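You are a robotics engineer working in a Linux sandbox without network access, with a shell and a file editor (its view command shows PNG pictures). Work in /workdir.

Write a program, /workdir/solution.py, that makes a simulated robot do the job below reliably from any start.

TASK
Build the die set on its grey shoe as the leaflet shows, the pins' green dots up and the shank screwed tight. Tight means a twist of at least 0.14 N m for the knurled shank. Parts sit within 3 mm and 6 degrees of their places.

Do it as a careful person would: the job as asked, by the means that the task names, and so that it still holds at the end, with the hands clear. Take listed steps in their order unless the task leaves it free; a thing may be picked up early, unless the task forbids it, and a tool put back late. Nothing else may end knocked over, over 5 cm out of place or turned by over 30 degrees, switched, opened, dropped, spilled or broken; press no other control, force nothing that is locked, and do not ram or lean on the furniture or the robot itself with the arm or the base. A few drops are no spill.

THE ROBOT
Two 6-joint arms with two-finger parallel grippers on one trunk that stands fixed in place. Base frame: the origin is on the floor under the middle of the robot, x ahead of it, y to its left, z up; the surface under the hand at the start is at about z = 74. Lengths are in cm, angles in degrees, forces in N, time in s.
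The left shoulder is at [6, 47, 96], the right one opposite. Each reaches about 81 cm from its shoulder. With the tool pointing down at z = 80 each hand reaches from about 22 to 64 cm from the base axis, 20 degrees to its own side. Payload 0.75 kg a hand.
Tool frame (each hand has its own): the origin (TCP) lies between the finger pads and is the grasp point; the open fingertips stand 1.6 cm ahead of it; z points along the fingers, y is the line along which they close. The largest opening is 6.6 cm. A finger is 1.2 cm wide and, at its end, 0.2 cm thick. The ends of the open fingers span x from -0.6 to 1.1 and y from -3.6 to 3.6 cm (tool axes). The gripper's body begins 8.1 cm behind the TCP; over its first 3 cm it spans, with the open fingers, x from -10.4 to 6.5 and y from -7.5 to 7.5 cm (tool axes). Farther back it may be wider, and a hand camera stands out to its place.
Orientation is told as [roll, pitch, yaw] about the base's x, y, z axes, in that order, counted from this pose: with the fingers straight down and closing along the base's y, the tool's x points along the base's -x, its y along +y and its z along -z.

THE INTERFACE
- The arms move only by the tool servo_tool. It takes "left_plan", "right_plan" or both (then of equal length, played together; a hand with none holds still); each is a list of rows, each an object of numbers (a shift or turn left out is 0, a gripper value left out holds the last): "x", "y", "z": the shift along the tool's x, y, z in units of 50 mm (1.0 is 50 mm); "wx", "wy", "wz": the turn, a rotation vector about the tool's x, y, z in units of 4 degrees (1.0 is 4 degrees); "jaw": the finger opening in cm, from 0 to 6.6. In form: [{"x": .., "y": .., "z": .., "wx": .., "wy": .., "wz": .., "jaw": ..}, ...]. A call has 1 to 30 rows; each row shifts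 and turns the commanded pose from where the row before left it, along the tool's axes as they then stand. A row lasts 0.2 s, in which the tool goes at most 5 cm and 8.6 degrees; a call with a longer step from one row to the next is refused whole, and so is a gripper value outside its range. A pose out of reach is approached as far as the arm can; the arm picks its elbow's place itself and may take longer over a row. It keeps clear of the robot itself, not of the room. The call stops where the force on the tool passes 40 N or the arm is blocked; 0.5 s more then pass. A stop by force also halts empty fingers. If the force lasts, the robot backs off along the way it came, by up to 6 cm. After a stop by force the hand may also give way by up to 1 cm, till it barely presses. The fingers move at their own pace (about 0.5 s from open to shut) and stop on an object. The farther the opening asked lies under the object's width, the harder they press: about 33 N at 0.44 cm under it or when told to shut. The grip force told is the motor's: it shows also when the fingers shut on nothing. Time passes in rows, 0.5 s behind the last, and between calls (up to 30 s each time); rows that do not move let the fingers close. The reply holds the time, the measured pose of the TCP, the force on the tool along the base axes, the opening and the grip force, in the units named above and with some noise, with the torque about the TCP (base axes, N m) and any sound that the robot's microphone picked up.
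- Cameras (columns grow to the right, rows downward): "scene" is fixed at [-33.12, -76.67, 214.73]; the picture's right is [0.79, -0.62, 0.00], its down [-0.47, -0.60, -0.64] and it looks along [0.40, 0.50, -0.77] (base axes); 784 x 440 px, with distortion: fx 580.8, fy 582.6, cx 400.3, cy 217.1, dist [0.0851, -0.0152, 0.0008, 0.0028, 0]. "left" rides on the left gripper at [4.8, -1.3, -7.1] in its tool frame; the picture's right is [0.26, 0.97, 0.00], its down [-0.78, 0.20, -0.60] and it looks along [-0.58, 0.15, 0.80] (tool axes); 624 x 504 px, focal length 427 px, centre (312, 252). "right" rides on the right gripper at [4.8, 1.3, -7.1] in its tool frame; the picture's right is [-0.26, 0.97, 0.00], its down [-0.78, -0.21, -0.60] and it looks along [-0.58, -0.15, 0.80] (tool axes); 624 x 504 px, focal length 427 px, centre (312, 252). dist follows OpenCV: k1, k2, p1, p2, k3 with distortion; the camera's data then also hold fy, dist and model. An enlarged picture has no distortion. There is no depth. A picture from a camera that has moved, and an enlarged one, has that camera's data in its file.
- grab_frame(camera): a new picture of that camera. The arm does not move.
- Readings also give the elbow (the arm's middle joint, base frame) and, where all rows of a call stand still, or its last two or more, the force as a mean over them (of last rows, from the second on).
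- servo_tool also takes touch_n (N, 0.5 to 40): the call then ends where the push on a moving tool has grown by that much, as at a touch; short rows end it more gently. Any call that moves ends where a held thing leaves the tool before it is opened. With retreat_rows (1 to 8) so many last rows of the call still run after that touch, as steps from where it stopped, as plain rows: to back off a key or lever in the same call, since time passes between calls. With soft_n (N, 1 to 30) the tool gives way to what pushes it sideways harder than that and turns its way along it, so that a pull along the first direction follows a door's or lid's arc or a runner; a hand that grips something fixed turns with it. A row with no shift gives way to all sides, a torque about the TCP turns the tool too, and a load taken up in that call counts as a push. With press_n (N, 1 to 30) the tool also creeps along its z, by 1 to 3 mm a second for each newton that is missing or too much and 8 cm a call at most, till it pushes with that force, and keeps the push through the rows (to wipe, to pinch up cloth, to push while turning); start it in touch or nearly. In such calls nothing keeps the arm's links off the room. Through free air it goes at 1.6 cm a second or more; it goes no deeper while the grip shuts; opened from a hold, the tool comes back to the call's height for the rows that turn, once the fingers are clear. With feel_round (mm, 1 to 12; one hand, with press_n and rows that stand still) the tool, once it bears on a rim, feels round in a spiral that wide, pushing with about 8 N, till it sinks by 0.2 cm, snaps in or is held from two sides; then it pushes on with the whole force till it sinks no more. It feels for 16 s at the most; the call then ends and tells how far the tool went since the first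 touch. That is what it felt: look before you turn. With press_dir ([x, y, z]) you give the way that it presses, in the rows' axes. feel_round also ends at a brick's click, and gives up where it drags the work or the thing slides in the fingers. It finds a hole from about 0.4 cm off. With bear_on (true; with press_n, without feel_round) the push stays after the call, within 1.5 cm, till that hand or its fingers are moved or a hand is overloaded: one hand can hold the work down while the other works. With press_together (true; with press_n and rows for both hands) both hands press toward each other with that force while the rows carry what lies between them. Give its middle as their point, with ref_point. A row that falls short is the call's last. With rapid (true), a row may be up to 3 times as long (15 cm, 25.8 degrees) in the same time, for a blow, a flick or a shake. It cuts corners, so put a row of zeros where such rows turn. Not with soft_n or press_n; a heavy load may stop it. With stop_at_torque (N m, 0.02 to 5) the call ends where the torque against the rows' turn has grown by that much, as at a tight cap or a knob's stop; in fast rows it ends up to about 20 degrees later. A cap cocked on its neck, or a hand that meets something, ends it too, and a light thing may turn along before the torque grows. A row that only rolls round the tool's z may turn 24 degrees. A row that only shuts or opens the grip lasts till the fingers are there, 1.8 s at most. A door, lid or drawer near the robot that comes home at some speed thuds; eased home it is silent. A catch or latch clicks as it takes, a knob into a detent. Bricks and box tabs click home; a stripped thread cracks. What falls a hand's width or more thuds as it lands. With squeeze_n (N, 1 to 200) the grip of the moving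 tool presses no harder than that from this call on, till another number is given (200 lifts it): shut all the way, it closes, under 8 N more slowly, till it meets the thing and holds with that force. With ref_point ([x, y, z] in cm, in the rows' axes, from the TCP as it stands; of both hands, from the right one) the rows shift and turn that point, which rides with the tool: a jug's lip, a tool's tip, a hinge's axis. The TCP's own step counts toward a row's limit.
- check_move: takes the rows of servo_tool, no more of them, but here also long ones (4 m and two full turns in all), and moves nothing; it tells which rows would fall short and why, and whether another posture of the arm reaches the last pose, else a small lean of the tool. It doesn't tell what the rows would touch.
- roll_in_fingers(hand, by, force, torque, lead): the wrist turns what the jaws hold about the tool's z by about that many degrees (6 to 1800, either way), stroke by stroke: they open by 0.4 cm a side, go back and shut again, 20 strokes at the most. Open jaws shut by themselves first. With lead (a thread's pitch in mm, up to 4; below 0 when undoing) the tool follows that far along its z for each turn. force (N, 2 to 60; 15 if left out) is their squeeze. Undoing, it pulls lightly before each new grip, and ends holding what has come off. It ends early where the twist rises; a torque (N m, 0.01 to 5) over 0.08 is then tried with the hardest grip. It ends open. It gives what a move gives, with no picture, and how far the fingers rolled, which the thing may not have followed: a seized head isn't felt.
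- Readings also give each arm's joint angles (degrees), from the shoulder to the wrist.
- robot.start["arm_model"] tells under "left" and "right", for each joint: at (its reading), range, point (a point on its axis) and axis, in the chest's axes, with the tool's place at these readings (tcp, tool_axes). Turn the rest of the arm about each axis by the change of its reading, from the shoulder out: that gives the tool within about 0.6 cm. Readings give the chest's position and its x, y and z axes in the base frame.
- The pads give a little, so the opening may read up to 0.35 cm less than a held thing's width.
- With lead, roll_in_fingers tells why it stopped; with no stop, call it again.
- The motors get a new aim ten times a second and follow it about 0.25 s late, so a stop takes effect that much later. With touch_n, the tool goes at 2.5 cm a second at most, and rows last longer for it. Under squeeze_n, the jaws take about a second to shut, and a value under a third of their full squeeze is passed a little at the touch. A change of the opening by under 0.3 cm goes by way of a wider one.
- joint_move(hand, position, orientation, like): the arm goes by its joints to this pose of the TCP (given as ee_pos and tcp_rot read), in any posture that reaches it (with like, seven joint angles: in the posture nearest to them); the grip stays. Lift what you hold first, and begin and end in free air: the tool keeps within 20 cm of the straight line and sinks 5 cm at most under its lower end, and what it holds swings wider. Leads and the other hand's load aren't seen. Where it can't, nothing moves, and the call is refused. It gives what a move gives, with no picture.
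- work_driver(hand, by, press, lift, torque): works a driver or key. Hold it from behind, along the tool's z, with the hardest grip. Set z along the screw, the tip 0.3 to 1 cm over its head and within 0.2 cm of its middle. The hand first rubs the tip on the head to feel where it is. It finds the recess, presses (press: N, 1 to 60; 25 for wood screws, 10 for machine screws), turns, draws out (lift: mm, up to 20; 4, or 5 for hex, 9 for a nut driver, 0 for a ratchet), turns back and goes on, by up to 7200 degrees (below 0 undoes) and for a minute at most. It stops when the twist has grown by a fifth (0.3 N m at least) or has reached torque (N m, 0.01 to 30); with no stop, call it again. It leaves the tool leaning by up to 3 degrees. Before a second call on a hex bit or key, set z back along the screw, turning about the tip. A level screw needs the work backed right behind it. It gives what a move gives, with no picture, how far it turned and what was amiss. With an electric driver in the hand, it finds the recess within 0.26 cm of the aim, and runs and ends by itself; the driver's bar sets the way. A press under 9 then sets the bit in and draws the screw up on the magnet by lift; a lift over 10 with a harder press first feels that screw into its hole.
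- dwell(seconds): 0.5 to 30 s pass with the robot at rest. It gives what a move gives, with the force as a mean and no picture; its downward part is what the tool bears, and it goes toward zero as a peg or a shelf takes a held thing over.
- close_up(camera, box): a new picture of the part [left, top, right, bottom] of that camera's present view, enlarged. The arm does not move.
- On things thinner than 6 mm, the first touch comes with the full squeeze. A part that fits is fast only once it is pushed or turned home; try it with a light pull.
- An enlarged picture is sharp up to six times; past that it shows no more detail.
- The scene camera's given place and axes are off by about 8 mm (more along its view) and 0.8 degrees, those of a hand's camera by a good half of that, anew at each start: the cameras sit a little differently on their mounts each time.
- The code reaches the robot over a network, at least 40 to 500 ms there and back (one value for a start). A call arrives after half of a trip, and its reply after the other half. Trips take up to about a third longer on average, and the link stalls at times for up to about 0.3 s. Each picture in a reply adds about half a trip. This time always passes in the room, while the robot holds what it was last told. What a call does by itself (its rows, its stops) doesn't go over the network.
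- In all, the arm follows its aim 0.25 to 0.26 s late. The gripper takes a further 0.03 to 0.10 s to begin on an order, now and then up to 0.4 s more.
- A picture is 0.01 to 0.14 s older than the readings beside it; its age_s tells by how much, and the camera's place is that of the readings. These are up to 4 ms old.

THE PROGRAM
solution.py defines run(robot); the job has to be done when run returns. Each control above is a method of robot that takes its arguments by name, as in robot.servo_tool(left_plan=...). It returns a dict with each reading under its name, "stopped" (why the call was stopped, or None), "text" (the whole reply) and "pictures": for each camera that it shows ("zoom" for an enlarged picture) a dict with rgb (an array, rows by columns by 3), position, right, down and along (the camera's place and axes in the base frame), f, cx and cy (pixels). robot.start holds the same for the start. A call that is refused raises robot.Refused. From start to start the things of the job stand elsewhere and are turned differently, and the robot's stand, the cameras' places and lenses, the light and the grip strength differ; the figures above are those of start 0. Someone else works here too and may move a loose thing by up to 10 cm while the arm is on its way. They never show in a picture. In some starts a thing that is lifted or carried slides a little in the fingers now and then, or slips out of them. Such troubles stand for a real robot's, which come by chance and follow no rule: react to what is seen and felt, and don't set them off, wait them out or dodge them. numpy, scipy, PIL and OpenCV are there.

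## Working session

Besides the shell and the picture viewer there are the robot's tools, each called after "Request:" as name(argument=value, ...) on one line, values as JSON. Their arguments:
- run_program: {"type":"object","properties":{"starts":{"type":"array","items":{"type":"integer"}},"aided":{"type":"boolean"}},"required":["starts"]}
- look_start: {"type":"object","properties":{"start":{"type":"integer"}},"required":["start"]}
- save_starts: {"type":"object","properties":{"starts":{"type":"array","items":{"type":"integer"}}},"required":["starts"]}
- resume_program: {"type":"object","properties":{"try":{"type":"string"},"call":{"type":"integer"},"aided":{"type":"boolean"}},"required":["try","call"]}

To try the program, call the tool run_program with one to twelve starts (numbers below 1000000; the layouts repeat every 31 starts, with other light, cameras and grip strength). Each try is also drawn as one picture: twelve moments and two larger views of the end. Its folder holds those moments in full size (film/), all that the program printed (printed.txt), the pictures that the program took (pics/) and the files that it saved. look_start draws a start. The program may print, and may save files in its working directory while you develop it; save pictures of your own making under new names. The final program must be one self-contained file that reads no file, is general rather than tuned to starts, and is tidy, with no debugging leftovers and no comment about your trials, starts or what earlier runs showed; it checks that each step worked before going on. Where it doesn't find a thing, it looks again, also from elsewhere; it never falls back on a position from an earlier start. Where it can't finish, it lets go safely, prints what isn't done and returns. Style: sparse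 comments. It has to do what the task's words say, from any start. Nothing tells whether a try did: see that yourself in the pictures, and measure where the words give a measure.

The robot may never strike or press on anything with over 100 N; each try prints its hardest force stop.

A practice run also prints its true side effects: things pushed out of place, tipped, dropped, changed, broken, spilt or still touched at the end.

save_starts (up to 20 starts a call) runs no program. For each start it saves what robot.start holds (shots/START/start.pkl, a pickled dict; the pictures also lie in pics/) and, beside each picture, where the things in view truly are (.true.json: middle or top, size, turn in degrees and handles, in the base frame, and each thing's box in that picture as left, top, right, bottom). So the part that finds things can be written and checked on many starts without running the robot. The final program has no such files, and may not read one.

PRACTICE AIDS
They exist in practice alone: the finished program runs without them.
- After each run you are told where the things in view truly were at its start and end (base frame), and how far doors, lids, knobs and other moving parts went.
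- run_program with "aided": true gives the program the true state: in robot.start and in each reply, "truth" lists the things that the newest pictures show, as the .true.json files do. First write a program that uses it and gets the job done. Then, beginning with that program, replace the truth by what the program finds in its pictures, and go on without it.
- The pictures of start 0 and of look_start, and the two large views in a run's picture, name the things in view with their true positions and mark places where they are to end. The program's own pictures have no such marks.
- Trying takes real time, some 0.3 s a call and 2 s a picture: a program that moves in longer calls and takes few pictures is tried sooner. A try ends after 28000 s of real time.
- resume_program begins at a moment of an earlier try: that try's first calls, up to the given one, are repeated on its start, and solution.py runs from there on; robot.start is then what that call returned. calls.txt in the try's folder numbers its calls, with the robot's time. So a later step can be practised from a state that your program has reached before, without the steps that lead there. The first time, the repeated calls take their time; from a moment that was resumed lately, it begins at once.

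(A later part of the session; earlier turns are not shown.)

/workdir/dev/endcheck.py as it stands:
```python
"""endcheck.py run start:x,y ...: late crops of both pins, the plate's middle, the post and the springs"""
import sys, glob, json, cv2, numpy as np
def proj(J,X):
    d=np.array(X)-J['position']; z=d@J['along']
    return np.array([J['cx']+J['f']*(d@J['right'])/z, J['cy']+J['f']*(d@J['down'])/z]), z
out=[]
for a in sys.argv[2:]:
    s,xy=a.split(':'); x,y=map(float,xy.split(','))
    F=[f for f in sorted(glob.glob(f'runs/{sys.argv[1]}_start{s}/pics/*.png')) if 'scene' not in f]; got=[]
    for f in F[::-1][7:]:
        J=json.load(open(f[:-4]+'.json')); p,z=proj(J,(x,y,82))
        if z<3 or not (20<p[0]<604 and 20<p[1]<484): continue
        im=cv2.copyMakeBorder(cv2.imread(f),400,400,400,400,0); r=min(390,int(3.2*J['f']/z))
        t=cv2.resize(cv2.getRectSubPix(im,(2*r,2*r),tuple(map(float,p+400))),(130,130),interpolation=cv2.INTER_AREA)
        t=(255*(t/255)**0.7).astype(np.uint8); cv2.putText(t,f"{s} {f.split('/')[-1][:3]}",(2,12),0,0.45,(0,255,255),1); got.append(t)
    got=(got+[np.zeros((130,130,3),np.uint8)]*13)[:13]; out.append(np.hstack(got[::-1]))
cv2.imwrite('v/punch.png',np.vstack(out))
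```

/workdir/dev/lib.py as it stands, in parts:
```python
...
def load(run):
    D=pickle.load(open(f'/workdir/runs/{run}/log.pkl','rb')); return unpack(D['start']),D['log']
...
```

Request:
run_program(starts=[713,714,715,717,719,721,726,727,730,734,738,742])

```text
start 713: the program ran to its end; ended at 1091 s after 608 calls; force stops 0; side effects: none; picture: runs/051_start713/film.png
truly, at the start (base frame, cm): passed pin middle [48.0, 40.1, 77.6], turned -26.0 degrees; die spring middle [39.1, 39.3, 75.1], turned -96.0 degrees; guide bush middle [28.8, 22.7, 75.0], turned 90.0 degrees; passed pin middle [52.4, 32.4, 77.6], turned 169.0 degrees; die spring middle [31.1, 14.5, 75.1], turned -161.0 degrees; guide bush middle [50.2, 26.3, 75.0], turned 126.0 degrees; die button middle [30.0, -8.9, 78.1], turned -88.0 degrees; stop post middle [30.4, -20.9, 78.6], turned -88.0 degrees; top plate middle [47.1, -17.5, 75.1], turned -136.0 degrees; round punch middle [51.2, -6.5, 76.4], turned -133.0 degrees; knurled shank middle [34.1, -30.7, 76.4], turned 62.0 degrees; punch holder middle [30.2, -14.9, 76.0], turned -88.0 degrees; die shoe middle [45.1, 10.5, 75.2], turned -90.0 degrees; leaflet middle [75.7, 14.5, 87.3], turned -96.0 degrees
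truly, at the end (base frame, cm): passed pin middle [46.9, 16.1, 78.1], turned -57.0 degrees; guide bush middle [46.9, 16.1, 79.7], turned 100.0 degrees; passed pin middle [46.8, 4.9, 78.1], turned 147.0 degrees; guide bush middle [46.7, 4.9, 79.7], turned 110.0 degrees; stop post middle [42.0, 10.5, 77.1], turned -60.0 degrees; top plate middle [46.8, 10.5, 80.4], turned -91.0 degrees; knurled shank middle [46.8, 10.5, 83.2], turned 96.0 degrees; spool carton middle [35.6, -50.5, 75.6], turned -87.0 degrees; card box left inner wall middle [41.6, -62.6, 74.1], turned to 0.0 degrees (shut 90.0, open 0.0); card box left front ear middle [31.9, -70.0, 74.1], turned to 0.0 degrees (shut 90.0, open 0.0); card box left wall top middle [41.6, -66.0, 74.1], turned to 0.0 degrees (shut 90.0, open 0.0); card box left outer wall middle [41.6, -69.5, 74.1], turned to 0.0 degrees (shut 90.0, open 0.0); punch holder middle [30.2, -14.8, 76.0], turned -88.0 degrees
truly, parts that move: card box left inner wall turns from 90 (shut) to 0 (open) degrees: 0 at the start, 0 to 0 on the way, 0 at the end; card box left front ear turns from 90 (shut) to 0 (open) degrees: 0 at the start, 0 to 0 on the way, 0 at the end; card box left wall top turns from 90 (shut) to 0 (open) degrees: 0 at the start, 0 to 0 on the way, 0 at the end; card box left outer wall turns from 90 (shut) to 0 (open) degrees: 0 at the start, 0 to 0 on the way, 0 at the end
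Setback: the pin has slid in the fingers.
Setback: the plate is not where it was.
The die set is built, and its shank is tightened with 0.23 N m.

start 714: the program ran to its end; ended at 1117 s after 669 calls; force stops 0; side effects: none; picture: runs/051_start714/film.png
truly, at the start (base frame, cm): passed pin middle [38.3, 28.0, 77.6], turned 21.0 degrees; die spring middle [62.4, 0.7, 75.1], turned -138.0 degrees; guide bush middle [32.1, 32.1, 75.0], turned -114.0 degrees; passed pin middle [63.4, 20.8, 77.6], turned -78.0 degrees; die spring middle [30.3, 18.8, 75.1], turned -122.0 degrees; guide bush middle [45.0, 26.2, 75.0], turned -61.0 degrees; die button middle [36.1, -6.0, 78.1], turned -90.0 degrees; stop post middle [36.1, -18.0, 78.6], turned -90.0 degrees; top plate middle [54.4, -11.6, 75.1], turned -144.0 degrees; round punch middle [42.5, -13.1, 76.4], turned -72.0 degrees; knurled shank middle [28.9, -9.7, 76.4], turned 124.0 degrees; punch holder middle [36.1, -12.0, 76.0], turned -90.0 degrees; die shoe middle [45.1, 10.5, 75.2], turned -90.0 degrees
truly, at the end (base frame, cm): passed pin middle [46.9, 16.1, 78.1], turned 12.0 degrees; guide bush middle [46.9, 16.1, 79.7], turned -117.0 degrees; passed pin middle [46.7, 4.9, 78.1], turned -99.0 degrees; guide bush middle [46.7, 4.9, 79.7], turned -86.0 degrees; stop post middle [42.0, 10.5, 77.1], turned -60.0 degrees; top plate middle [46.8, 10.5, 80.4], turned -92.0 degrees; knurled shank middle [46.8, 10.5, 83.2], turned 155.0 degrees; spool carton middle [35.6, -50.5, 75.6], turned -87.0 degrees; card box left inner wall middle [41.6, -62.6, 74.1], turned to 0.0 degrees (shut 90.0, open 0.0); card box left front ear middle [31.9, -70.0, 74.1], turned to 0.0 degrees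 (shut 90.0, open 0.0); card box left wall top middle [41.6, -66.0, 74.1], turned to 0.0 degrees (shut 90.0, open 0.0); card box left outer wall middle [41.6, -69.5, 74.1], turned to 0.0 degrees (shut 90.0, open 0.0)
truly, parts that move: card box left inner wall turns from 90 (shut) to 0 (open) degrees: 0 at the start, 0 to 0 on the way, 0 at the end; card box left front ear turns from 90 (shut) to 0 (open) degrees: 0 at the start, 0 to 0 on the way, 0 at the end; card box left wall top turns from 90 (shut) to 0 (open) degrees: 0 at the start, 0 to 0 on the way, 0 at the end; card box left outer wall turns from 90 (shut) to 0 (open) degrees: 0 at the start, 0 to 0 on the way, 0 at the end
The die set is built, and its shank is tightened with 0.25 N m.

start 715: the program ran to its end; ended at 895 s after 584 calls; force stops 0; side effects: none; picture: runs/051_start715/film.png
truly, at the start (base frame, cm): passed pin middle [57.1, 9.6, 77.6], turned -83.0 degrees; die spring middle [42.2, -4.9, 75.1], turned -145.0 degrees; guide bush middle [52.2, 17.1, 75.0], turned 154.0 degrees; passed pin middle [22.3, 21.9, 77.6], turned -111.0 degrees; die spring middle [26.7, 30.7, 75.1], turned 177.0 degrees; guide bush middle [56.0, 26.0, 75.0], turned -26.0 degrees; die button middle [24.7, -3.8, 78.1], turned -71.0 degrees; stop post middle [28.6, -15.1, 78.6], turned -71.0 degrees; top plate middle [45.1, -19.6, 75.1], turned 93.0 degrees; round punch middle [23.4, 4.9, 76.4], turned -138.0 degrees; knurled shank middle [52.5, -17.3, 76.4], turned -152.0 degrees; punch holder middle [26.7, -9.4, 76.0], turned -71.0 degrees; die shoe middle [40.1, 10.5, 75.2], turned -90.0 degrees
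truly, at the end (base frame, cm): passed pin middle [41.7, 4.9, 78.1], turned -90.0 degrees; guide bush middle [41.7, 4.9, 79.7], turned 133.0 degrees; passed pin middle [41.9, 16.1, 78.1], turned -120.0 degrees; die spring middle [41.8, 16.1, 77.6], turned 178.0 degrees; guide bush middle [41.9, 16.1, 79.7], turned -47.0 degrees; stop post middle [37.0, 10.5, 77.1], turned -50.0 degrees; top plate middle [41.8, 10.5, 80.4], turned 88.0 degrees; knurled shank middle [41.8, 10.5, 83.2], turned -101.0 degrees; spool carton middle [30.6, -50.5, 75.6], turned -87.0 degrees; card box left inner wall middle [36.6, -62.6, 74.1], turned to 0.0 degrees (shut 90.0, open 0.0); card box left wall top middle [36.6, -66.0, 74.1], turned to 0.0 degrees (shut 90.0, open 0.0); card box left front ear middle [26.9, -70.0, 74.1], turned to 0.0 degrees (shut 90.0, open 0.0); card box left outer wall middle [36.6, -69.5, 74.1], turned to 0.0 degrees (shut 90.0, open 0.0)
truly, parts that move: card box left inner wall turns from 90 (shut) to 0 (open) degrees: 0 at the start, 0 to 0 on the way, 0 at the end; card box left wall top turns from 90 (shut) to 0 (open) degrees: 0 at the start, 0 to 0 on the way, 0 at the end; card box left front ear turns from 90 (shut) to 0 (open) degrees: 0 at the start, 0 to 0 on the way, 0 at the end; card box left outer wall turns from 90 (shut) to 0 (open) degrees: 0 at the start, 0 to 0 on the way, 0 at the end
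The die set is built, and its shank is tightened with 0.26 N m.

start 717: the program ran to its end; ended at 1071 s after 676 calls; force stops 0; side effects: none; picture: runs/051_start717/film.png
truly, at the start (base frame, cm): passed pin middle [57.9, 39.5, 77.6], turned 177.0 degrees; die spring middle [39.3, 30.2, 75.1], turned -52.0 degrees; guide bush middle [32.4, 4.4, 75.0], turned 52.0 degrees; passed pin middle [61.1, 10.8, 77.6], turned 174.0 degrees; die spring middle [62.5, 17.8, 75.1], turned 146.0 degrees; guide bush middle [50.9, 22.9, 75.0], turned -180.0 degrees; die button middle [39.9, -8.8, 78.1], turned -96.0 degrees; stop post middle [38.6, -20.7, 78.6], turned -96.0 degrees; top plate middle [60.7, -22.3, 75.1], turned -176.0 degrees; round punch middle [45.8, -14.0, 76.4], turned -177.0 degrees; knurled shank middle [34.9, 20.2, 76.4], turned -177.0 degrees; punch holder middle [39.3, -14.8, 76.0], turned -96.0 degrees; die shoe middle [45.1, 10.5, 75.2], turned -90.0 degrees
truly, at the end (base frame, cm): passed pin middle [46.9, 16.1, 78.1], turned 146.0 degrees; guide bush middle [46.9, 16.1, 79.7], turned 66.0 degrees; passed pin middle [46.7, 4.9, 78.1], turned 156.0 degrees; guide bush middle [46.7, 4.9, 79.7], turned 180.0 degrees; top plate middle [46.8, 10.5, 80.4], turned -92.0 degrees; knurled shank middle [46.8, 10.5, 83.2], turned 156.0 degrees; spool carton middle [35.6, -50.5, 75.6], turned -87.0 degrees; card box left inner wall middle [41.6, -62.6, 74.1], turned to 0.0 degrees (shut 90.0, open 0.0); card box left wall top middle [41.6, -66.0, 74.1], turned to 0.0 degrees (shut 90.0, open 0.0); card box left front ear middle [31.9, -70.0, 74.1], turned to 0.0 degrees (shut 90.0, open 0.0); card box left outer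 wall middle [41.6, -69.5, 74.1], turned to 0.0 degrees (shut 90.0, open 0.0)
truly, parts that move: card box left inner wall turns from 90 (shut) to 0 (open) degrees: 0 at the start, 0 to 0 on the way, 0 at the end; card box left wall top turns from 90 (shut) to 0 (open) degrees: 0 at the start, 0 to 0 on the way, 0 at the end; card box left front ear turns from 90 (shut) to 0 (open) degrees: 0 at the start, 0 to 0 on the way, 0 at the end; card box left outer wall turns from 90 (shut) to 0 (open) degrees: 0 at the start, 0 to 0 on the way, 0 at the end
Setback: the bush is not where it was.
Setback: the bush has slid in the fingers.
The die set is built, and its shank is tightened with 0.27 N m.

start 719: the program ran to its end; ended at 911 s after 566 calls; force stops 0; side effects: none; picture: runs/051_start719/film.png
truly, at the start (base frame, cm): passed pin middle [37.1, 33.9, 77.6], turned 122.0 degrees; guide bush middle [54.5, 41.2, 75.0], turned 68.0 degrees; passed pin middle [28.3, 14.9, 77.6], turned 14.0 degrees; die spring middle [52.0, 28.0, 75.1], turned 13.0 degrees; guide bush middle [51.9, 9.7, 75.0], turned -125.0 degrees; die button middle [25.2, -4.5, 78.1], turned -86.0 degrees; stop post middle [26.0, -16.5, 78.6], turned -86.0 degrees; top plate middle [45.9, -12.9, 75.1], turned 178.0 degrees; round punch middle [33.1, -1.2, 76.4], turned 97.0 degrees; knurled shank middle [43.9, 28.5, 76.4], turned -108.0 degrees; punch holder middle [25.6, -10.5, 76.0], turned -86.0 degrees; die shoe middle [40.1, 10.5, 75.2], turned -90.0 degrees
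truly, at the end (base frame, cm): passed pin middle [41.9, 16.1, 78.1], turned 101.0 degrees; die spring middle [41.9, 4.9, 77.6], turned 43.0 degrees; guide bush middle [41.9, 16.1, 79.7], turned 44.0 degrees; passed pin middle [41.8, 4.9, 78.1], turned 23.0 degrees; die spring middle [41.9, 16.1, 77.6], turned -2.0 degrees; guide bush middle [41.7, 4.9, 79.7], turned -135.0 degrees; stop post middle [37.0, 10.5, 77.1], turned -60.0 degrees; top plate middle [41.8, 10.5, 80.4], turned -91.0 degrees; knurled shank middle [41.8, 10.5, 83.2], turned -127.0 degrees; spool carton middle [30.6, -50.5, 75.6], turned -87.0 degrees; card box left inner wall middle [36.6, -62.6, 74.1], turned to 0.0 degrees (shut 90.0, open 0.0); card box left wall top middle [36.6, -66.0, 74.1], turned to 0.0 degrees (shut 90.0, open 0.0); card box left front ear middle [26.9, -70.0, 74.1], turned to 0.0 degrees (shut 90.0, open 0.0); card box left outer wall middle [36.6, -69.5, 74.1], turned to 0.0 degrees (shut 90.0, open 0.0)
truly, parts that move: card box left inner wall turns from 90 (shut) to 0 (open) degrees: 0 at the start, 0 to 0 on the way, 0 at the end; card box left wall top turns from 90 (shut) to 0 (open) degrees: 0 at the start, 0 to 0 on the way, 0 at the end; card box left front ear turns from 90 (shut) to 0 (open) degrees: 0 at the start, 0 to 0 on the way, 0 at the end; card box left outer wall turns from 90 (shut) to 0 (open) degrees: 0 at the start, 0 to 0 on the way, 0 at the end
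The die set is built, and its shank is tightened with 0.23 N m.

start 721: the program ran to its end; ended at 973 s after 625 calls; force stops 0; side effects: none; picture: runs/051_start721/film.png
truly, at the start (base frame, cm): passed pin middle [29.7, 17.1, 77.6], turned 107.0 degrees; die spring middle [53.3, 28.2, 75.1], turned -132.0 degrees; guide bush middle [35.6, 24.0, 75.0], turned 21.0 degrees; passed pin middle [49.2, 37.6, 77.6], turned -150.0 degrees; die spring middle [43.8, 25.2, 75.1], turned -125.0 degrees; guide bush middle [57.3, 15.1, 75.0], turned 116.0 degrees; die button middle [31.1, -2.1, 78.1], turned -87.0 degrees; stop post middle [31.8, -14.0, 78.6], turned -87.0 degrees; top plate middle [41.9, -9.3, 75.1], turned 99.0 degrees; round punch middle [28.1, -27.4, 76.4], turned 78.0 degrees; knurled shank middle [53.3, -17.1, 76.4], turned -72.0 degrees; punch holder middle [31.4, -8.1, 76.0], turned -87.0 degrees; die shoe middle [45.1, 10.5, 75.2], turned -90.0 degrees
truly, at the end (base frame, cm): passed pin middle [46.9, 16.1, 78.1], turned 117.0 degrees; die spring middle [46.8, 4.9, 77.6], turned -158.0 degrees; guide bush middle [46.9, 16.1, 79.7], turned 21.0 degrees; passed pin middle [46.8, 4.9, 78.1], turned 170.0 degrees; guide bush middle [46.7, 4.9, 79.7], turned 89.0 degrees; stop post middle [42.0, 10.5, 77.1], turned -68.0 degrees; top plate middle [46.8, 10.5, 80.4], turned 89.0 degrees; knurled shank middle [46.8, 10.5, 83.2], turned -10.0 degrees; spool carton middle [35.6, -50.5, 75.6], turned -87.0 degrees; card box left inner wall middle [41.6, -62.6, 74.1], turned to 0.0 degrees (shut 90.0, open 0.0); card box left front ear middle [31.9, -70.0, 74.1], turned to 0.0 degrees (shut 90.0, open 0.0); card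 box left wall top middle [41.6, -66.0, 74.1], turned to 0.0 degrees (shut 90.0, open 0.0); card box left outer wall middle [41.6, -69.5, 74.1], turned to 0.0 degrees (shut 90.0, open 0.0)
truly, parts that move: card box left inner wall turns from 90 (shut) to 0 (open) degrees: 0 at the start, 0 to 0 on the way, 0 at the end; card box left wall top turns from 90 (shut) to 0 (open) degrees: 0 at the start, 0 to 0 on the way, 0 at the end; card box left front ear turns from 90 (shut) to 0 (open) degrees: 0 at the start, 0 to 0 on the way, 0 at the end; card box left outer wall turns from 90 (shut) to 0 (open) degrees: 0 at the start, 0 to 0 on the way, 0 at the end
The die set is built, and its shank is tightened with 0.23 N m.

start 726: the program ran to its end; ended at 976 s after 596 calls; force stops 0; side effects: none; picture: runs/051_start726/film.png
truly, at the start (base frame, cm): passed pin middle [49.2, -4.3, 77.6], turned -154.0 degrees; die spring middle [51.7, 1.4, 75.1], turned -9.0 degrees; guide bush middle [54.2, 18.7, 75.0], turned -91.0 degrees; die spring middle [36.8, 46.9, 75.1], turned 101.0 degrees; guide bush middle [30.1, 11.8, 75.0], turned -10.0 degrees; die button middle [31.2, -13.4, 78.1], turned -85.0 degrees; stop post middle [32.2, -25.4, 78.6], turned -85.0 degrees; top plate middle [60.8, -16.9, 75.1], turned 179.0 degrees; round punch middle [49.1, 14.8, 76.4], turned -99.0 degrees; knurled shank middle [22.5, 3.1, 76.4], turned 160.0 degrees; punch holder middle [31.7, -19.4, 76.0], turned -85.0 degrees; die shoe middle [40.1, 10.5, 75.2], turned -90.0 degrees; leaflet middle [72.1, 19.1, 87.3], turned -84.0 degrees
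truly, at the end (base frame, cm): passed pin middle [41.8, 4.9, 78.1], turned -135.0 degrees; die spring middle [41.9, 4.9, 77.6], turned 2.0 degrees; guide bush middle [41.7, 4.9, 79.7], turned -113.0 degrees; passed pin middle [41.9, 16.1, 78.1], turned 24.0 degrees; guide bush middle [41.9, 16.1, 79.7], turned 0.0 degrees; stop post middle [37.0, 10.5, 77.1], turned -62.0 degrees; top plate middle [41.8, 10.5, 80.4], turned -91.0 degrees; knurled shank middle [41.8, 10.5, 83.2], turned -95.0 degrees; spool carton middle [30.6, -50.5, 75.6], turned -87.0 degrees; card box left inner wall middle [36.6, -62.6, 74.1], turned to 0.0 degrees (shut 90.0, open 0.0); card box left wall top middle [36.6, -66.0, 74.1], turned to 0.0 degrees (shut 90.0, open 0.0); punch holder middle [31.7, -19.4, 76.0], turned -85.0 degrees; card box left front ear middle [26.9, -70.0, 74.1], turned to 0.0 degrees (shut 90.0, open 0.0); card box left outer wall middle [36.6, -69.5, 74.1], turned to 0.0 degrees (shut 90.0, open 0.0)
truly, parts that move: card box left inner wall turns from 90 (shut) to 0 (open) degrees: 0 at the start, 0 to 0 on the way, 0 at the end; card box left wall top turns from 90 (shut) to 0 (open) degrees: 0 at the start, 0 to 0 on the way, 0 at the end; card box left front ear turns from 90 (shut) to 0 (open) degrees: 0 at the start, 0 to 0 on the way, 0 at the end; card box left outer wall turns from 90 (shut) to 0 (open) degrees: 0 at the start, 0 to 0 on the way, 0 at the end
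The die set is built, and its shank is tightened with 0.24 N m.

start 727: the program ran to its end; ended at 1240 s after 683 calls; force stops 0; side effects: none; picture: runs/051_start727/film.png
truly, at the start (base frame, cm): passed pin middle [31.8, 31.1, 77.6], turned -103.0 degrees; die spring middle [35.0, 1.6, 75.1], turned 53.0 degrees; guide bush middle [56.3, 26.5, 75.0], turned 59.0 degrees; passed pin middle [61.2, 9.0, 77.6], turned -145.0 degrees; die spring middle [41.1, 13.1, 75.1], turned -37.0 degrees; guide bush middle [42.9, 25.5, 75.0], turned 140.0 degrees; die button middle [35.4, -9.5, 78.1], turned -66.0 degrees; stop post middle [40.3, -20.4, 78.6], turned -66.0 degrees; top plate middle [55.1, -21.1, 75.1], turned -166.0 degrees; round punch middle [58.5, -13.4, 76.4], turned 97.0 degrees; knurled shank middle [51.2, -2.4, 76.4], turned 131.0 degrees; punch holder middle [37.8, -15.0, 76.0], turned -66.0 degrees; die shoe middle [50.1, 10.5, 75.2], turned -90.0 degrees
truly, at the end (base frame, cm): passed pin middle [51.9, 16.1, 78.1], turned -103.0 degrees; guide bush middle [51.7, 4.9, 79.7], turned 43.0 degrees; passed pin middle [51.7, 4.9, 78.1], turned -150.0 degrees; guide bush middle [51.9, 16.1, 79.7], turned 133.0 degrees; stop post middle [47.0, 10.5, 77.1], turned -29.0 degrees; top plate middle [51.8, 10.5, 80.4], turned -91.0 degrees; knurled shank middle [51.8, 10.5, 83.2], turned 113.0 degrees; spool carton middle [40.6, -50.5, 75.6], turned -87.0 degrees; card box left inner wall middle [46.6, -62.6, 74.1], turned to 0.0 degrees (shut 90.0, open 0.0); card box left front ear middle [36.9, -70.0, 74.1], turned to 0.0 degrees (shut 90.0, open 0.0); card box left wall top middle [46.6, -66.0, 74.1], turned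 to 0.0 degrees (shut 90.0, open 0.0); punch holder middle [37.8, -15.0, 76.0], turned -66.0 degrees
truly, parts that move: card box left inner wall turns from 90 (shut) to 0 (open) degrees: 0 at the start, 0 to 0 on the way, 0 at the end; card box left wall top turns from 90 (shut) to 0 (open) degrees: 0 at the start, 0 to 0 on the way, 0 at the end; card box left front ear turns from 90 (shut) to 0 (open) degrees: 0 at the start, 0 to 0 on the way, 0 at the end
Setback: the pin has slid in the fingers.
Setback: the shank has slipped out of the hand.
The die set is built, and its shank is tightened with 0.27 N m.

start 730: the program ran to its end; ended at 804 s after 509 calls; force stops 0; side effects: none; picture: runs/051_start730/film.png
truly, at the start (base frame, cm): passed pin middle [36.6, 23.5, 77.6], turned -106.0 degrees; die spring middle [26.0, 23.9, 75.1], turned -114.0 degrees; guide bush middle [22.2, 2.2, 75.0], turned 48.0 degrees; passed pin middle [43.3, 31.9, 77.6], turned -45.0 degrees; die spring middle [46.4, 9.3, 75.1], turned 141.0 degrees; guide bush middle [29.8, 40.9, 75.0], turned -38.0 degrees; die button middle [23.5, -10.9, 78.1], turned -77.0 degrees; stop post middle [26.1, -22.6, 78.6], turned -77.0 degrees; top plate middle [45.6, -7.9, 75.1], turned 82.0 degrees; round punch middle [36.1, -14.2, 76.4], turned -84.0 degrees; knurled shank middle [36.6, -23.0, 76.4], turned -47.0 degrees; die shoe middle [35.1, 10.5, 75.2], turned -90.0 degrees; punch holder middle [24.8, -16.8, 76.0], turned -77.0 degrees; leaflet middle [68.3, 12.4, 87.3], turned -87.0 degrees
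truly, at the end (base frame, cm): passed pin middle [36.9, 16.1, 78.1], turned -105.0 degrees; guide bush middle [36.7, 4.9, 79.7], turned -67.0 degrees; passed pin middle [36.7, 4.9, 78.1], turned -75.0 degrees; guide bush middle [36.9, 16.1, 79.7], turned -58.0 degrees; stop post middle [32.0, 10.5, 77.1], turned -55.0 degrees; top plate middle [36.8, 10.5, 80.4], turned -92.0 degrees; knurled shank middle [36.8, 10.5, 83.2], turned -4.0 degrees; spool carton middle [25.6, -50.5, 75.6], turned -87.0 degrees; card box left inner wall middle [31.6, -62.6, 74.1], turned to 0.0 degrees (shut 90.0, open 0.0); card box left wall top middle [31.6, -66.0, 74.1], turned to 0.0 degrees (shut 90.0, open 0.0); card box left outer wall middle [31.6, -69.5, 74.1], turned to 0.0 degrees (shut 90.0, open 0.0); punch holder middle [24.8, -16.7, 76.0], turned -77.0 degrees; card box left front ear middle [21.9, -70.0, 74.1], turned to 0.0 degrees (shut 90.0, open 0.0)
truly, parts that move: card box left inner wall turns from 90 (shut) to 0 (open) degrees: 0 at the start, 0 to 0 on the way, 0 at the end; card box left outer wall turns from 90 (shut) to 0 (open) degrees: 0 at the start, 0 to 0 on the way, 0 at the end; card box left front ear turns from 90 (shut) to 0 (open) degrees: 0 at the start, 0 to 0 on the way, 0 at the end; card box left wall top turns from 90 (shut) to 0 (open) degrees: 0 at the start, 0 to 0 on the way, 0 at the end
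The die set is built, and its shank is tightened with 0.23 N m.

start 734: the program ran to its end; ended at 1005 s after 631 calls; force stops 0; side effects: none; picture: runs/051_start734/film.png
truly, at the start (base frame, cm): passed pin middle [47.1, 34.6, 77.6], turned -79.0 degrees; die spring middle [33.3, 23.4, 75.1], turned -68.0 degrees; guide bush middle [36.2, -2.1, 75.0], turned -32.0 degrees; passed pin middle [39.5, 44.2, 77.6], turned -61.0 degrees; die spring middle [55.8, 15.4, 75.1], turned -47.0 degrees; guide bush middle [40.5, 35.3, 75.0], turned 14.0 degrees; die button middle [28.3, 3.6, 78.1], turned -112.0 degrees; stop post middle [23.9, -7.6, 78.6], turned -112.0 degrees; top plate middle [45.1, -16.0, 75.1], turned 8.0 degrees; round punch middle [30.0, -26.4, 76.4], turned -124.0 degrees; knurled shank middle [26.9, -17.4, 76.4], turned 42.0 degrees; die shoe middle [40.1, 10.5, 75.2], turned -90.0 degrees; punch holder middle [26.1, -2.0, 76.0], turned -112.0 degrees; leaflet middle [70.5, 7.1, 87.3], turned -91.0 degrees
truly, at the end (base frame, cm): passed pin middle [41.8, 4.9, 78.1], turned -108.0 degrees; die spring middle [41.9, 16.1, 77.6], turned -67.0 degrees; guide bush middle [41.7, 4.9, 79.7], turned -24.0 degrees; passed pin middle [41.8, 16.1, 78.1], turned -101.0 degrees; die spring middle [41.8, 5.0, 77.6], turned -58.0 degrees; guide bush middle [41.9, 16.1, 79.7], turned -1.0 degrees; die button middle [41.8, 10.5, 76.6], turned -87.0 degrees; stop post middle [37.0, 10.5, 77.1], turned -89.0 degrees; top plate middle [41.8, 10.5, 80.4], turned -91.0 degrees; knurled shank middle [41.8, 10.5, 83.2], turned 68.0 degrees; spool carton middle [30.6, -50.5, 75.6], turned -87.0 degrees; card box left inner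 wall middle [36.6, -62.6, 74.1], turned to 0.0 degrees (shut 90.0, open 0.0); card box left wall top middle [36.6, -66.0, 74.1], turned to 0.0 degrees (shut 90.0, open 0.0); card box left front ear middle [26.9, -70.0, 74.1], turned to 0.0 degrees (shut 90.0, open 0.0); card box left outer wall middle [36.6, -69.5, 74.1], turned to 0.0 degrees (shut 90.0, open 0.0)
truly, parts that move: card box left inner wall turns from 90 (shut) to 0 (open) degrees: 0 at the start, 0 to 0 on the way, 0 at the end; card box left wall top turns from 90 (shut) to 0 (open) degrees: 0 at the start, 0 to 0 on the way, 0 at the end; card box left outer wall turns from 90 (shut) to 0 (open) degrees: 0 at the start, 0 to 0 on the way, 0 at the end; card box left front ear turns from 90 (shut) to 0 (open) degrees: 0 at the start, 0 to 0 on the way, 0 at the end
The die set is built, and its shank is tightened with 0.24 N m.

start 738: the program ran to its end; ended at 754 s after 544 calls; force stops 0; side effects: none; picture: runs/051_start738/film.png
truly, at the start (base frame, cm): passed pin middle [53.9, 7.0, 77.6], turned 100.0 degrees; die spring middle [27.0, 19.9, 75.1], turned -141.0 degrees; guide bush middle [57.4, 35.1, 75.0], turned 6.0 degrees; passed pin middle [28.8, 48.9, 77.6], turned 89.0 degrees; die spring middle [30.3, 37.5, 75.1], turned -42.0 degrees; guide bush middle [48.2, 43.7, 75.0], turned -141.0 degrees; die button middle [31.5, -0.2, 78.1], turned -93.0 degrees; stop post middle [30.9, -12.2, 78.6], turned -93.0 degrees; top plate middle [50.2, -9.6, 75.1], turned -72.0 degrees; round punch middle [58.8, -2.5, 76.4], turned 98.0 degrees; knurled shank middle [24.4, 11.9, 76.4], turned -128.0 degrees; punch holder middle [31.2, -6.2, 76.0], turned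 -93.0 degrees; die shoe middle [40.1, 15.5, 75.2], turned -90.0 degrees
truly, at the end (base frame, cm): passed pin middle [41.7, 9.9, 78.1], turned 90.0 degrees; die spring middle [41.8, 9.9, 77.6], turned -148.0 degrees; guide bush middle [41.7, 9.9, 79.7], turned 4.0 degrees; passed pin middle [41.9, 21.1, 78.1], turned 50.0 degrees; die spring middle [41.8, 21.1, 77.6], turned -56.0 degrees; guide bush middle [41.9, 21.1, 79.7], turned 179.0 degrees; die button middle [41.8, 15.5, 76.6], turned -70.0 degrees; stop post middle [37.0, 15.5, 77.1], turned -80.0 degrees; top plate middle [41.8, 15.5, 80.4], turned -92.0 degrees; knurled shank middle [41.8, 15.5, 83.2], turned -141.0 degrees; spool carton middle [30.6, -45.5, 75.6], turned -87.0 degrees; card box left inner wall middle [36.6, -57.6, 74.1], turned to 0.0 degrees (shut 90.0, open 0.0); card box left wall top middle [36.6, -61.0, 74.1], turned to 0.0 degrees (shut 90.0, open 0.0); card box left front ear middle [26.9, -65.0, 74.1], turned to 0.0 degrees (shut 90.0, open 0.0); card box left outer wall middle [36.6, -64.5, 74.1], turned to 0.0 degrees (shut 90.0, open 0.0); card box left back ear middle [46.3, -65.0, 74.1], turned to 0.0 degrees (shut 90.0, open 0.0)
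truly, parts that move: card box left back ear turns from 90 (shut) to 0 (open) degrees: 0 at the start, 0 to 0 on the way, 0 at the end; card box left inner wall turns from 90 (shut) to 0 (open) degrees: 0 at the start, 0 to 0 on the way, 0 at the end; card box left wall top turns from 90 (shut) to 0 (open) degrees: 0 at the start, 0 to 0 on the way, 0 at the end; card box left front ear turns from 90 (shut) to 0 (open) degrees: 0 at the start, 0 to 0 on the way, 0 at the end; card box left outer wall turns from 90 (shut) to 0 (open) degrees: 0 at the start, 0 to 0 on the way, 0 at the end
Setback: the punch has slipped out of the hand.
The die set is built, and its shank is tightened with 0.28 N m.

start 742: the program ran to its end; ended at 863 s after 569 calls; force stops 0; side effects: none; picture: runs/051_start742/film.png
truly, at the start (base frame, cm): passed pin middle [30.9, 38.2, 77.6], turned -75.0 degrees; die spring middle [52.5, 8.0, 75.1], turned -58.0 degrees; guide bush middle [53.2, 19.9, 75.0], turned 131.0 degrees; passed pin middle [46.0, 35.8, 77.6], turned -145.0 degrees; die spring middle [45.7, 43.2, 75.1], turned 8.0 degrees; guide bush middle [47.6, 28.7, 75.0], turned 112.0 degrees; die button middle [24.8, 0.8, 78.1], turned -84.0 degrees; stop post middle [26.0, -11.1, 78.6], turned -84.0 degrees; top plate middle [47.9, -4.2, 75.1], turned 96.0 degrees; round punch middle [39.0, 3.6, 76.4], turned 53.0 degrees; knurled shank middle [54.2, -20.0, 76.4], turned -165.0 degrees; punch holder middle [25.4, -5.1, 76.0], turned -84.0 degrees; die shoe middle [40.1, 15.5, 75.2], turned -90.0 degrees
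truly, at the end (base frame, cm): passed pin middle [41.8, 21.1, 78.1], turned -94.0 degrees; die spring middle [41.8, 9.9, 77.6], turned -67.0 degrees; guide bush middle [41.7, 9.9, 79.7], turned 111.0 degrees; passed pin middle [41.7, 9.9, 78.1], turned -176.0 degrees; die spring middle [41.7, 21.1, 77.6], turned -23.0 degrees; guide bush middle [41.9, 21.1, 79.7], turned 89.0 degrees; stop post middle [37.0, 15.5, 77.1], turned -60.0 degrees; top plate middle [41.8, 15.6, 80.4], turned 89.0 degrees; knurled shank middle [41.8, 15.6, 83.2], turned -112.0 degrees; spool carton middle [30.6, -45.5, 75.6], turned -87.0 degrees; card box left inner wall middle [36.6, -57.6, 74.1], turned to 0.0 degrees (shut 90.0, open 0.0); card box left wall top middle [36.6, -61.0, 74.1], turned to 0.0 degrees (shut 90.0, open 0.0); card box left front ear middle [26.9, -65.0, 74.1], turned to 0.0 degrees (shut 90.0, open 0.0); card box left outer wall middle [36.6, -64.5, 74.1], turned to 0.0 degrees (shut 90.0, open 0.0); card box left back ear middle [46.3, -65.0, 74.1], turned to 0.0 degrees (shut 90.0, open 0.0)
truly, parts that move: card box left inner wall turns from 90 (shut) to 0 (open) degrees: 0 at the start, 0 to 0 on the way, 0 at the end; card box left wall top turns from 90 (shut) to 0 (open) degrees: 0 at the start, 0 to 0 on the way, 0 at the end; card box left outer wall turns from 90 (shut) to 0 (open) degrees: 0 at the start, 0 to 0 on the way, 0 at the end; card box left back ear turns from 90 (shut) to 0 (open) degrees: 0 at the start, 0 to 0 on the way, 0 at the end; card box left front ear turns from 90 (shut) to 0 (open) degrees: 0 at the start, 0 to 0 on the way, 0 at the end
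The die set is built, and its shank is tightened with 0.24 N m.
```

```bash
cd /workdir && cp solution.py final_051.py && cp -r src src_051 && cmp solution.py runs/051_start713/solution.py && echo same
A="713:46.8,10.5 714:46.8,10.5 715:41.8,10.5 717:46.8,10.5 719:41.8,10.5 721:46.8,10.5 726:41.8,10.5 727:51.8,10.5 730:36.8,10.5 734:41.8,10.5 738:41.8,15.5 742:41.8,15.5"
python3 dev/endcheck.py 051 $A; python3 - $A <<'E'
import sys, glob, json, cv2, numpy as np
im=cv2.imread('v/punch.png'); cv2.imwrite('v/punch.png',im[:,130*3:130*11])
def proj(J,X):
    d=np.array(X)-J['position']; z=d@J['along']
    return np.array([J['cx']+J['f']*(d@J['right'])/z, J['cy']+J['f']*(d@J['down'])/z]), z
out=[]; N=140
for a in sys.argv[1:]:
    s,xy=a.split(':'); x,y=map(float,xy.split(','))
    F=[f for f in sorted(glob.glob(f'runs/051_start{s}/pics/*.png')) if 'scene' not in f]; row=[]
    tests={'green':lambda b,g,r:(g>1.45*r)&(g>1.15*b)&(g>50),'red':lambda b,g,r:(r>1.8*g)&(r>60),'blue':lambda b,g,r:(b>1.9*r)&(b>50),'white':lambda b,g,r:(r>130)&(abs(r-g)<12)}
    for name,X,size,col in (('pinL',(x,y+5.6,81.7),3,'green'),('pinR',(x,y-5.6,81.7),3,'green'),('post',(x-4.8,y,78),3.5,'red'),('sprL',(x,y+5.6,77.6),4.5,'blue'),('sprR',(x,y-5.6,77.6),4.5,'blue'),('btn',(x,y,77.6),4.5,'white')):
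        t=np.zeros((N,N,3),np.uint8)
        for f in (F[:int(len(F)*.56)] if name=='btn' else F)[::-1]:
            J=json.load(open(f[:-4]+'.json')); p,z=proj(J,X)
            if z<3 or not (35<p[0]<589 and 35<p[1]<469): continue
            im=cv2.copyMakeBorder(cv2.imread(f),300,300,300,300,0); k=J['f']/z; r=min(290,int(2*k)); c=cv2.getRectSubPix(im,(2*r,2*r),tuple(map(float,p+300))).astype(float)
            if tests[col](*c.transpose(2,0,1)).sum()/k/k<{'green':.45,'red':1.5,'blue':1,'white':4}[col]: continue
            r=min(290,int(size*k)); t=cv2.resize(cv2.getRectSubPix(im,(2*r,2*r),tuple(map(float,p+300))),(N,N),interpolation=cv2.INTER_AREA)
            cv2.putText(t,f"{s} {name} {f.split('/')[-1][:3]}",(2,12),0,0.45,(0,255,255),1); break
        row.append(t)
    row.append(cv2.resize(cv2.imread(F[-1])[:260],(336,N),interpolation=cv2.INTER_AREA)); out.append(np.hstack(row))
cv2.imwrite('v/a.png',np.vstack(out))
E
```

```text
same
```

View /workdir/v/a.png

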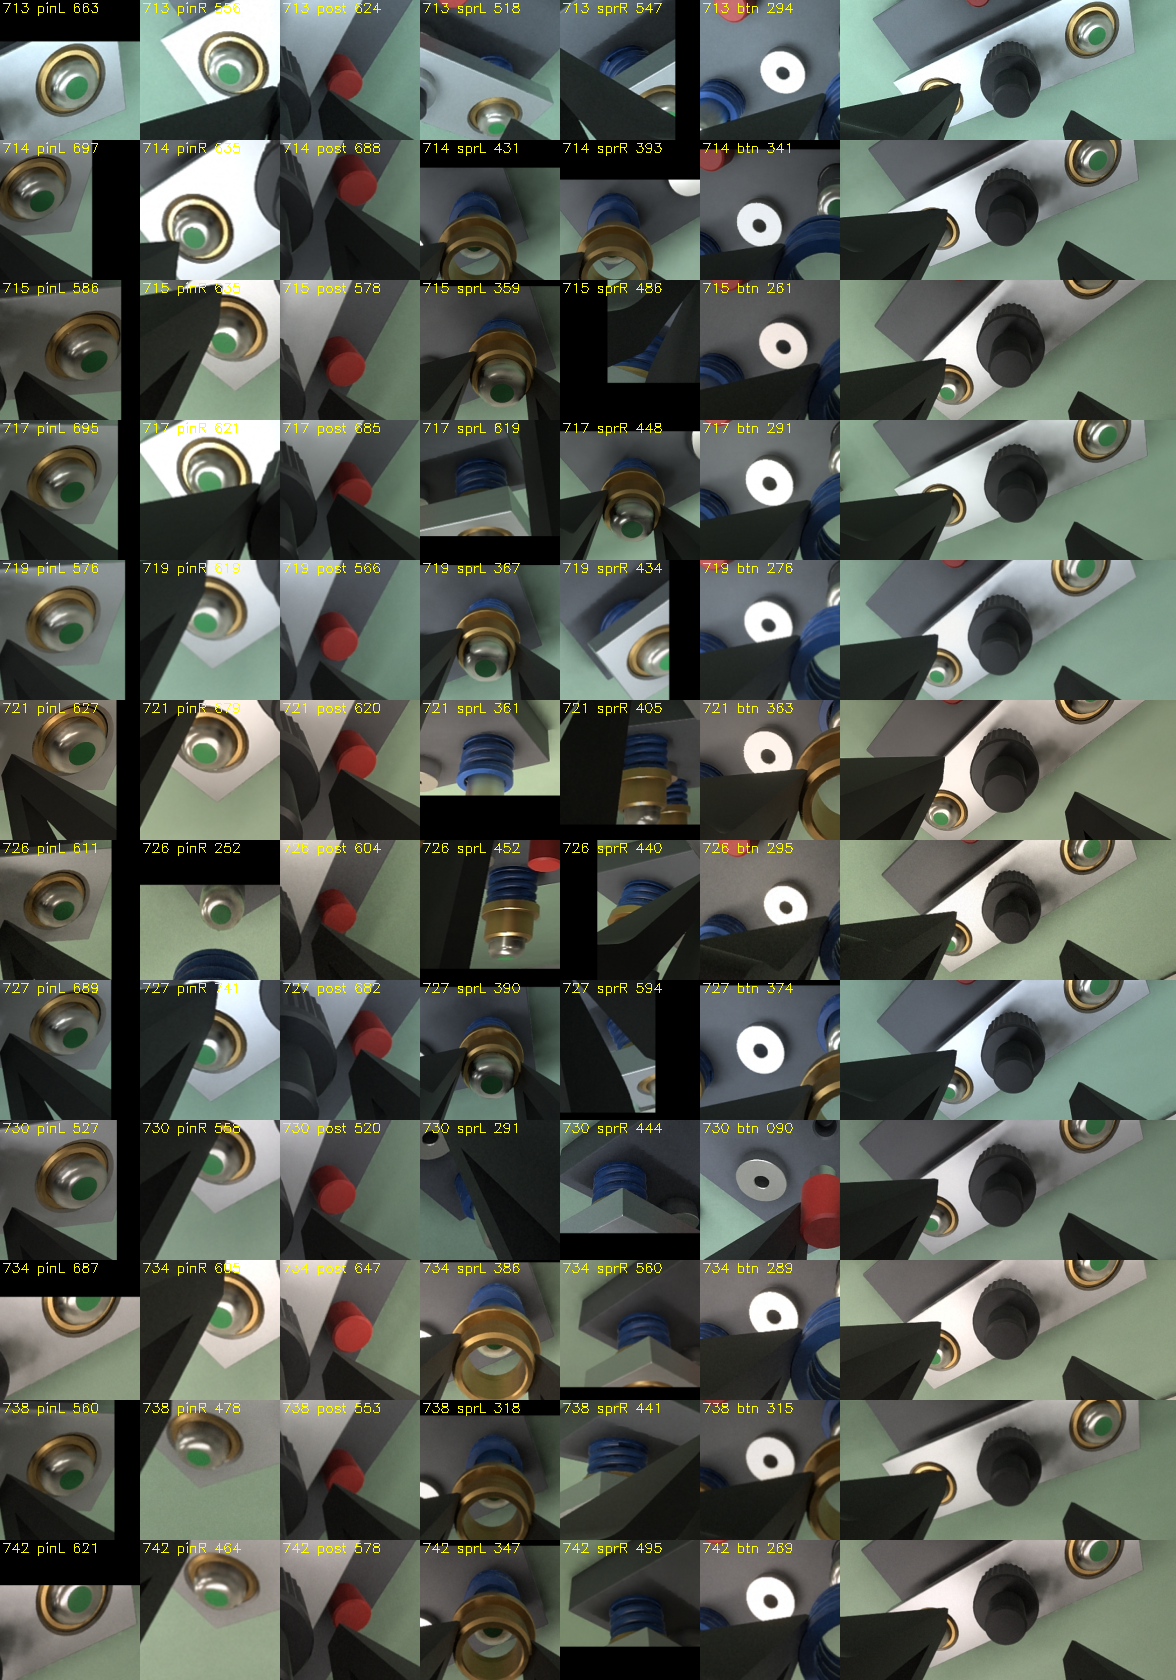

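View /workdir/v/punch.png

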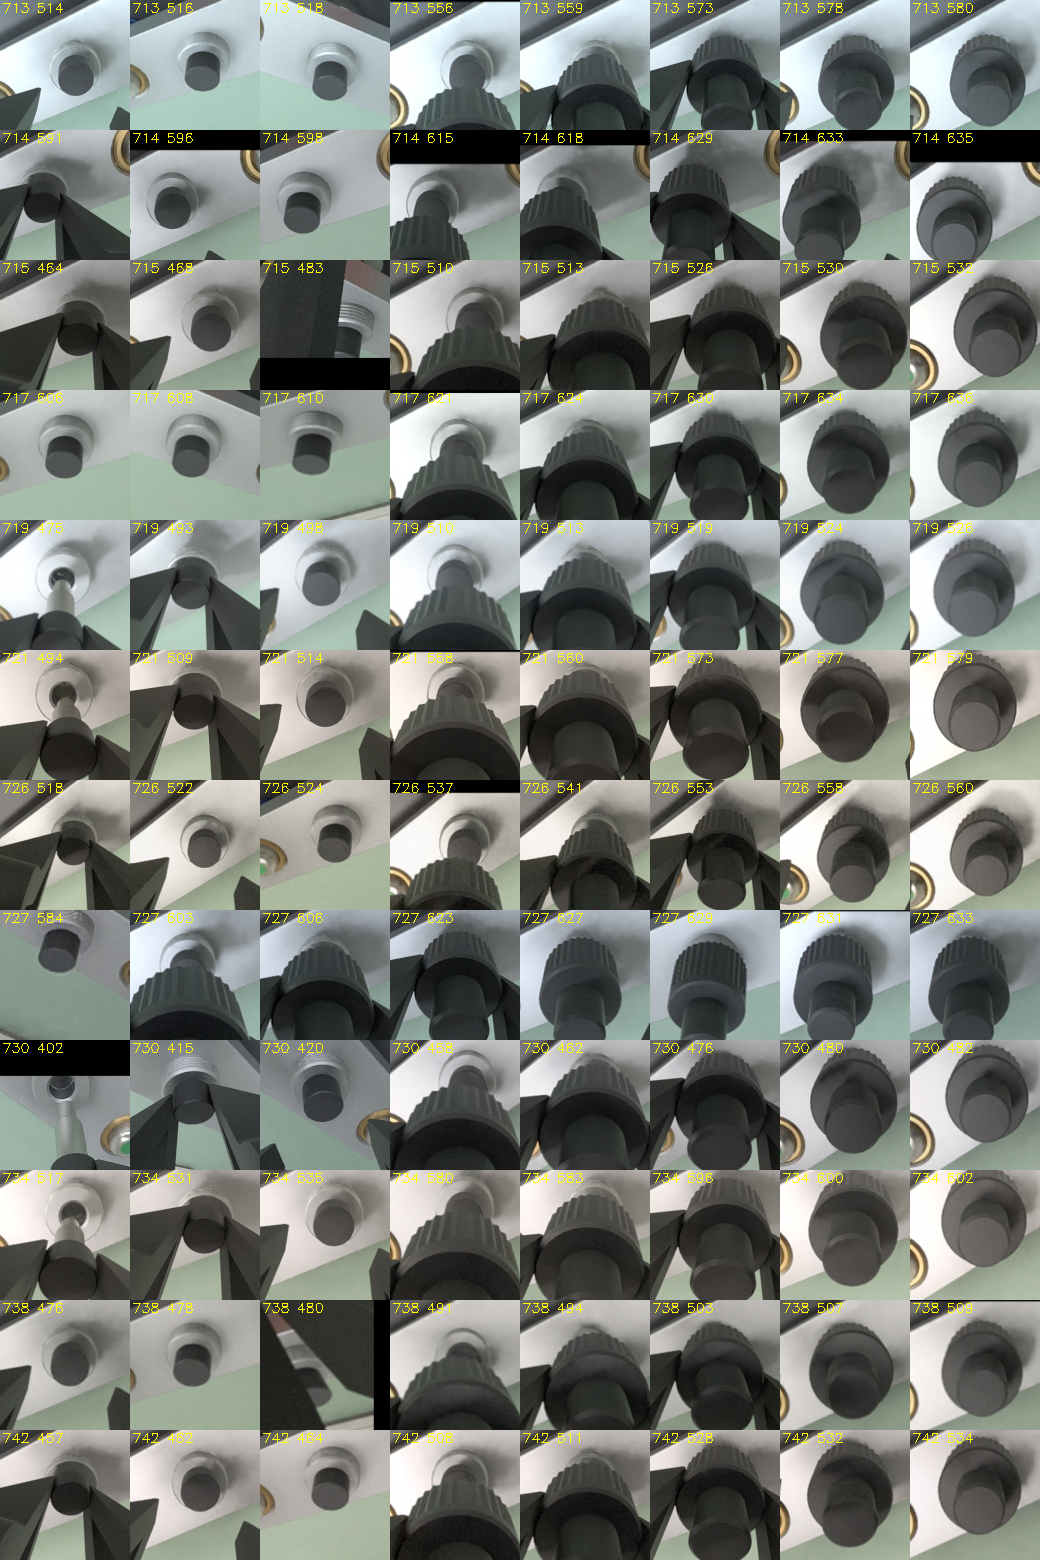

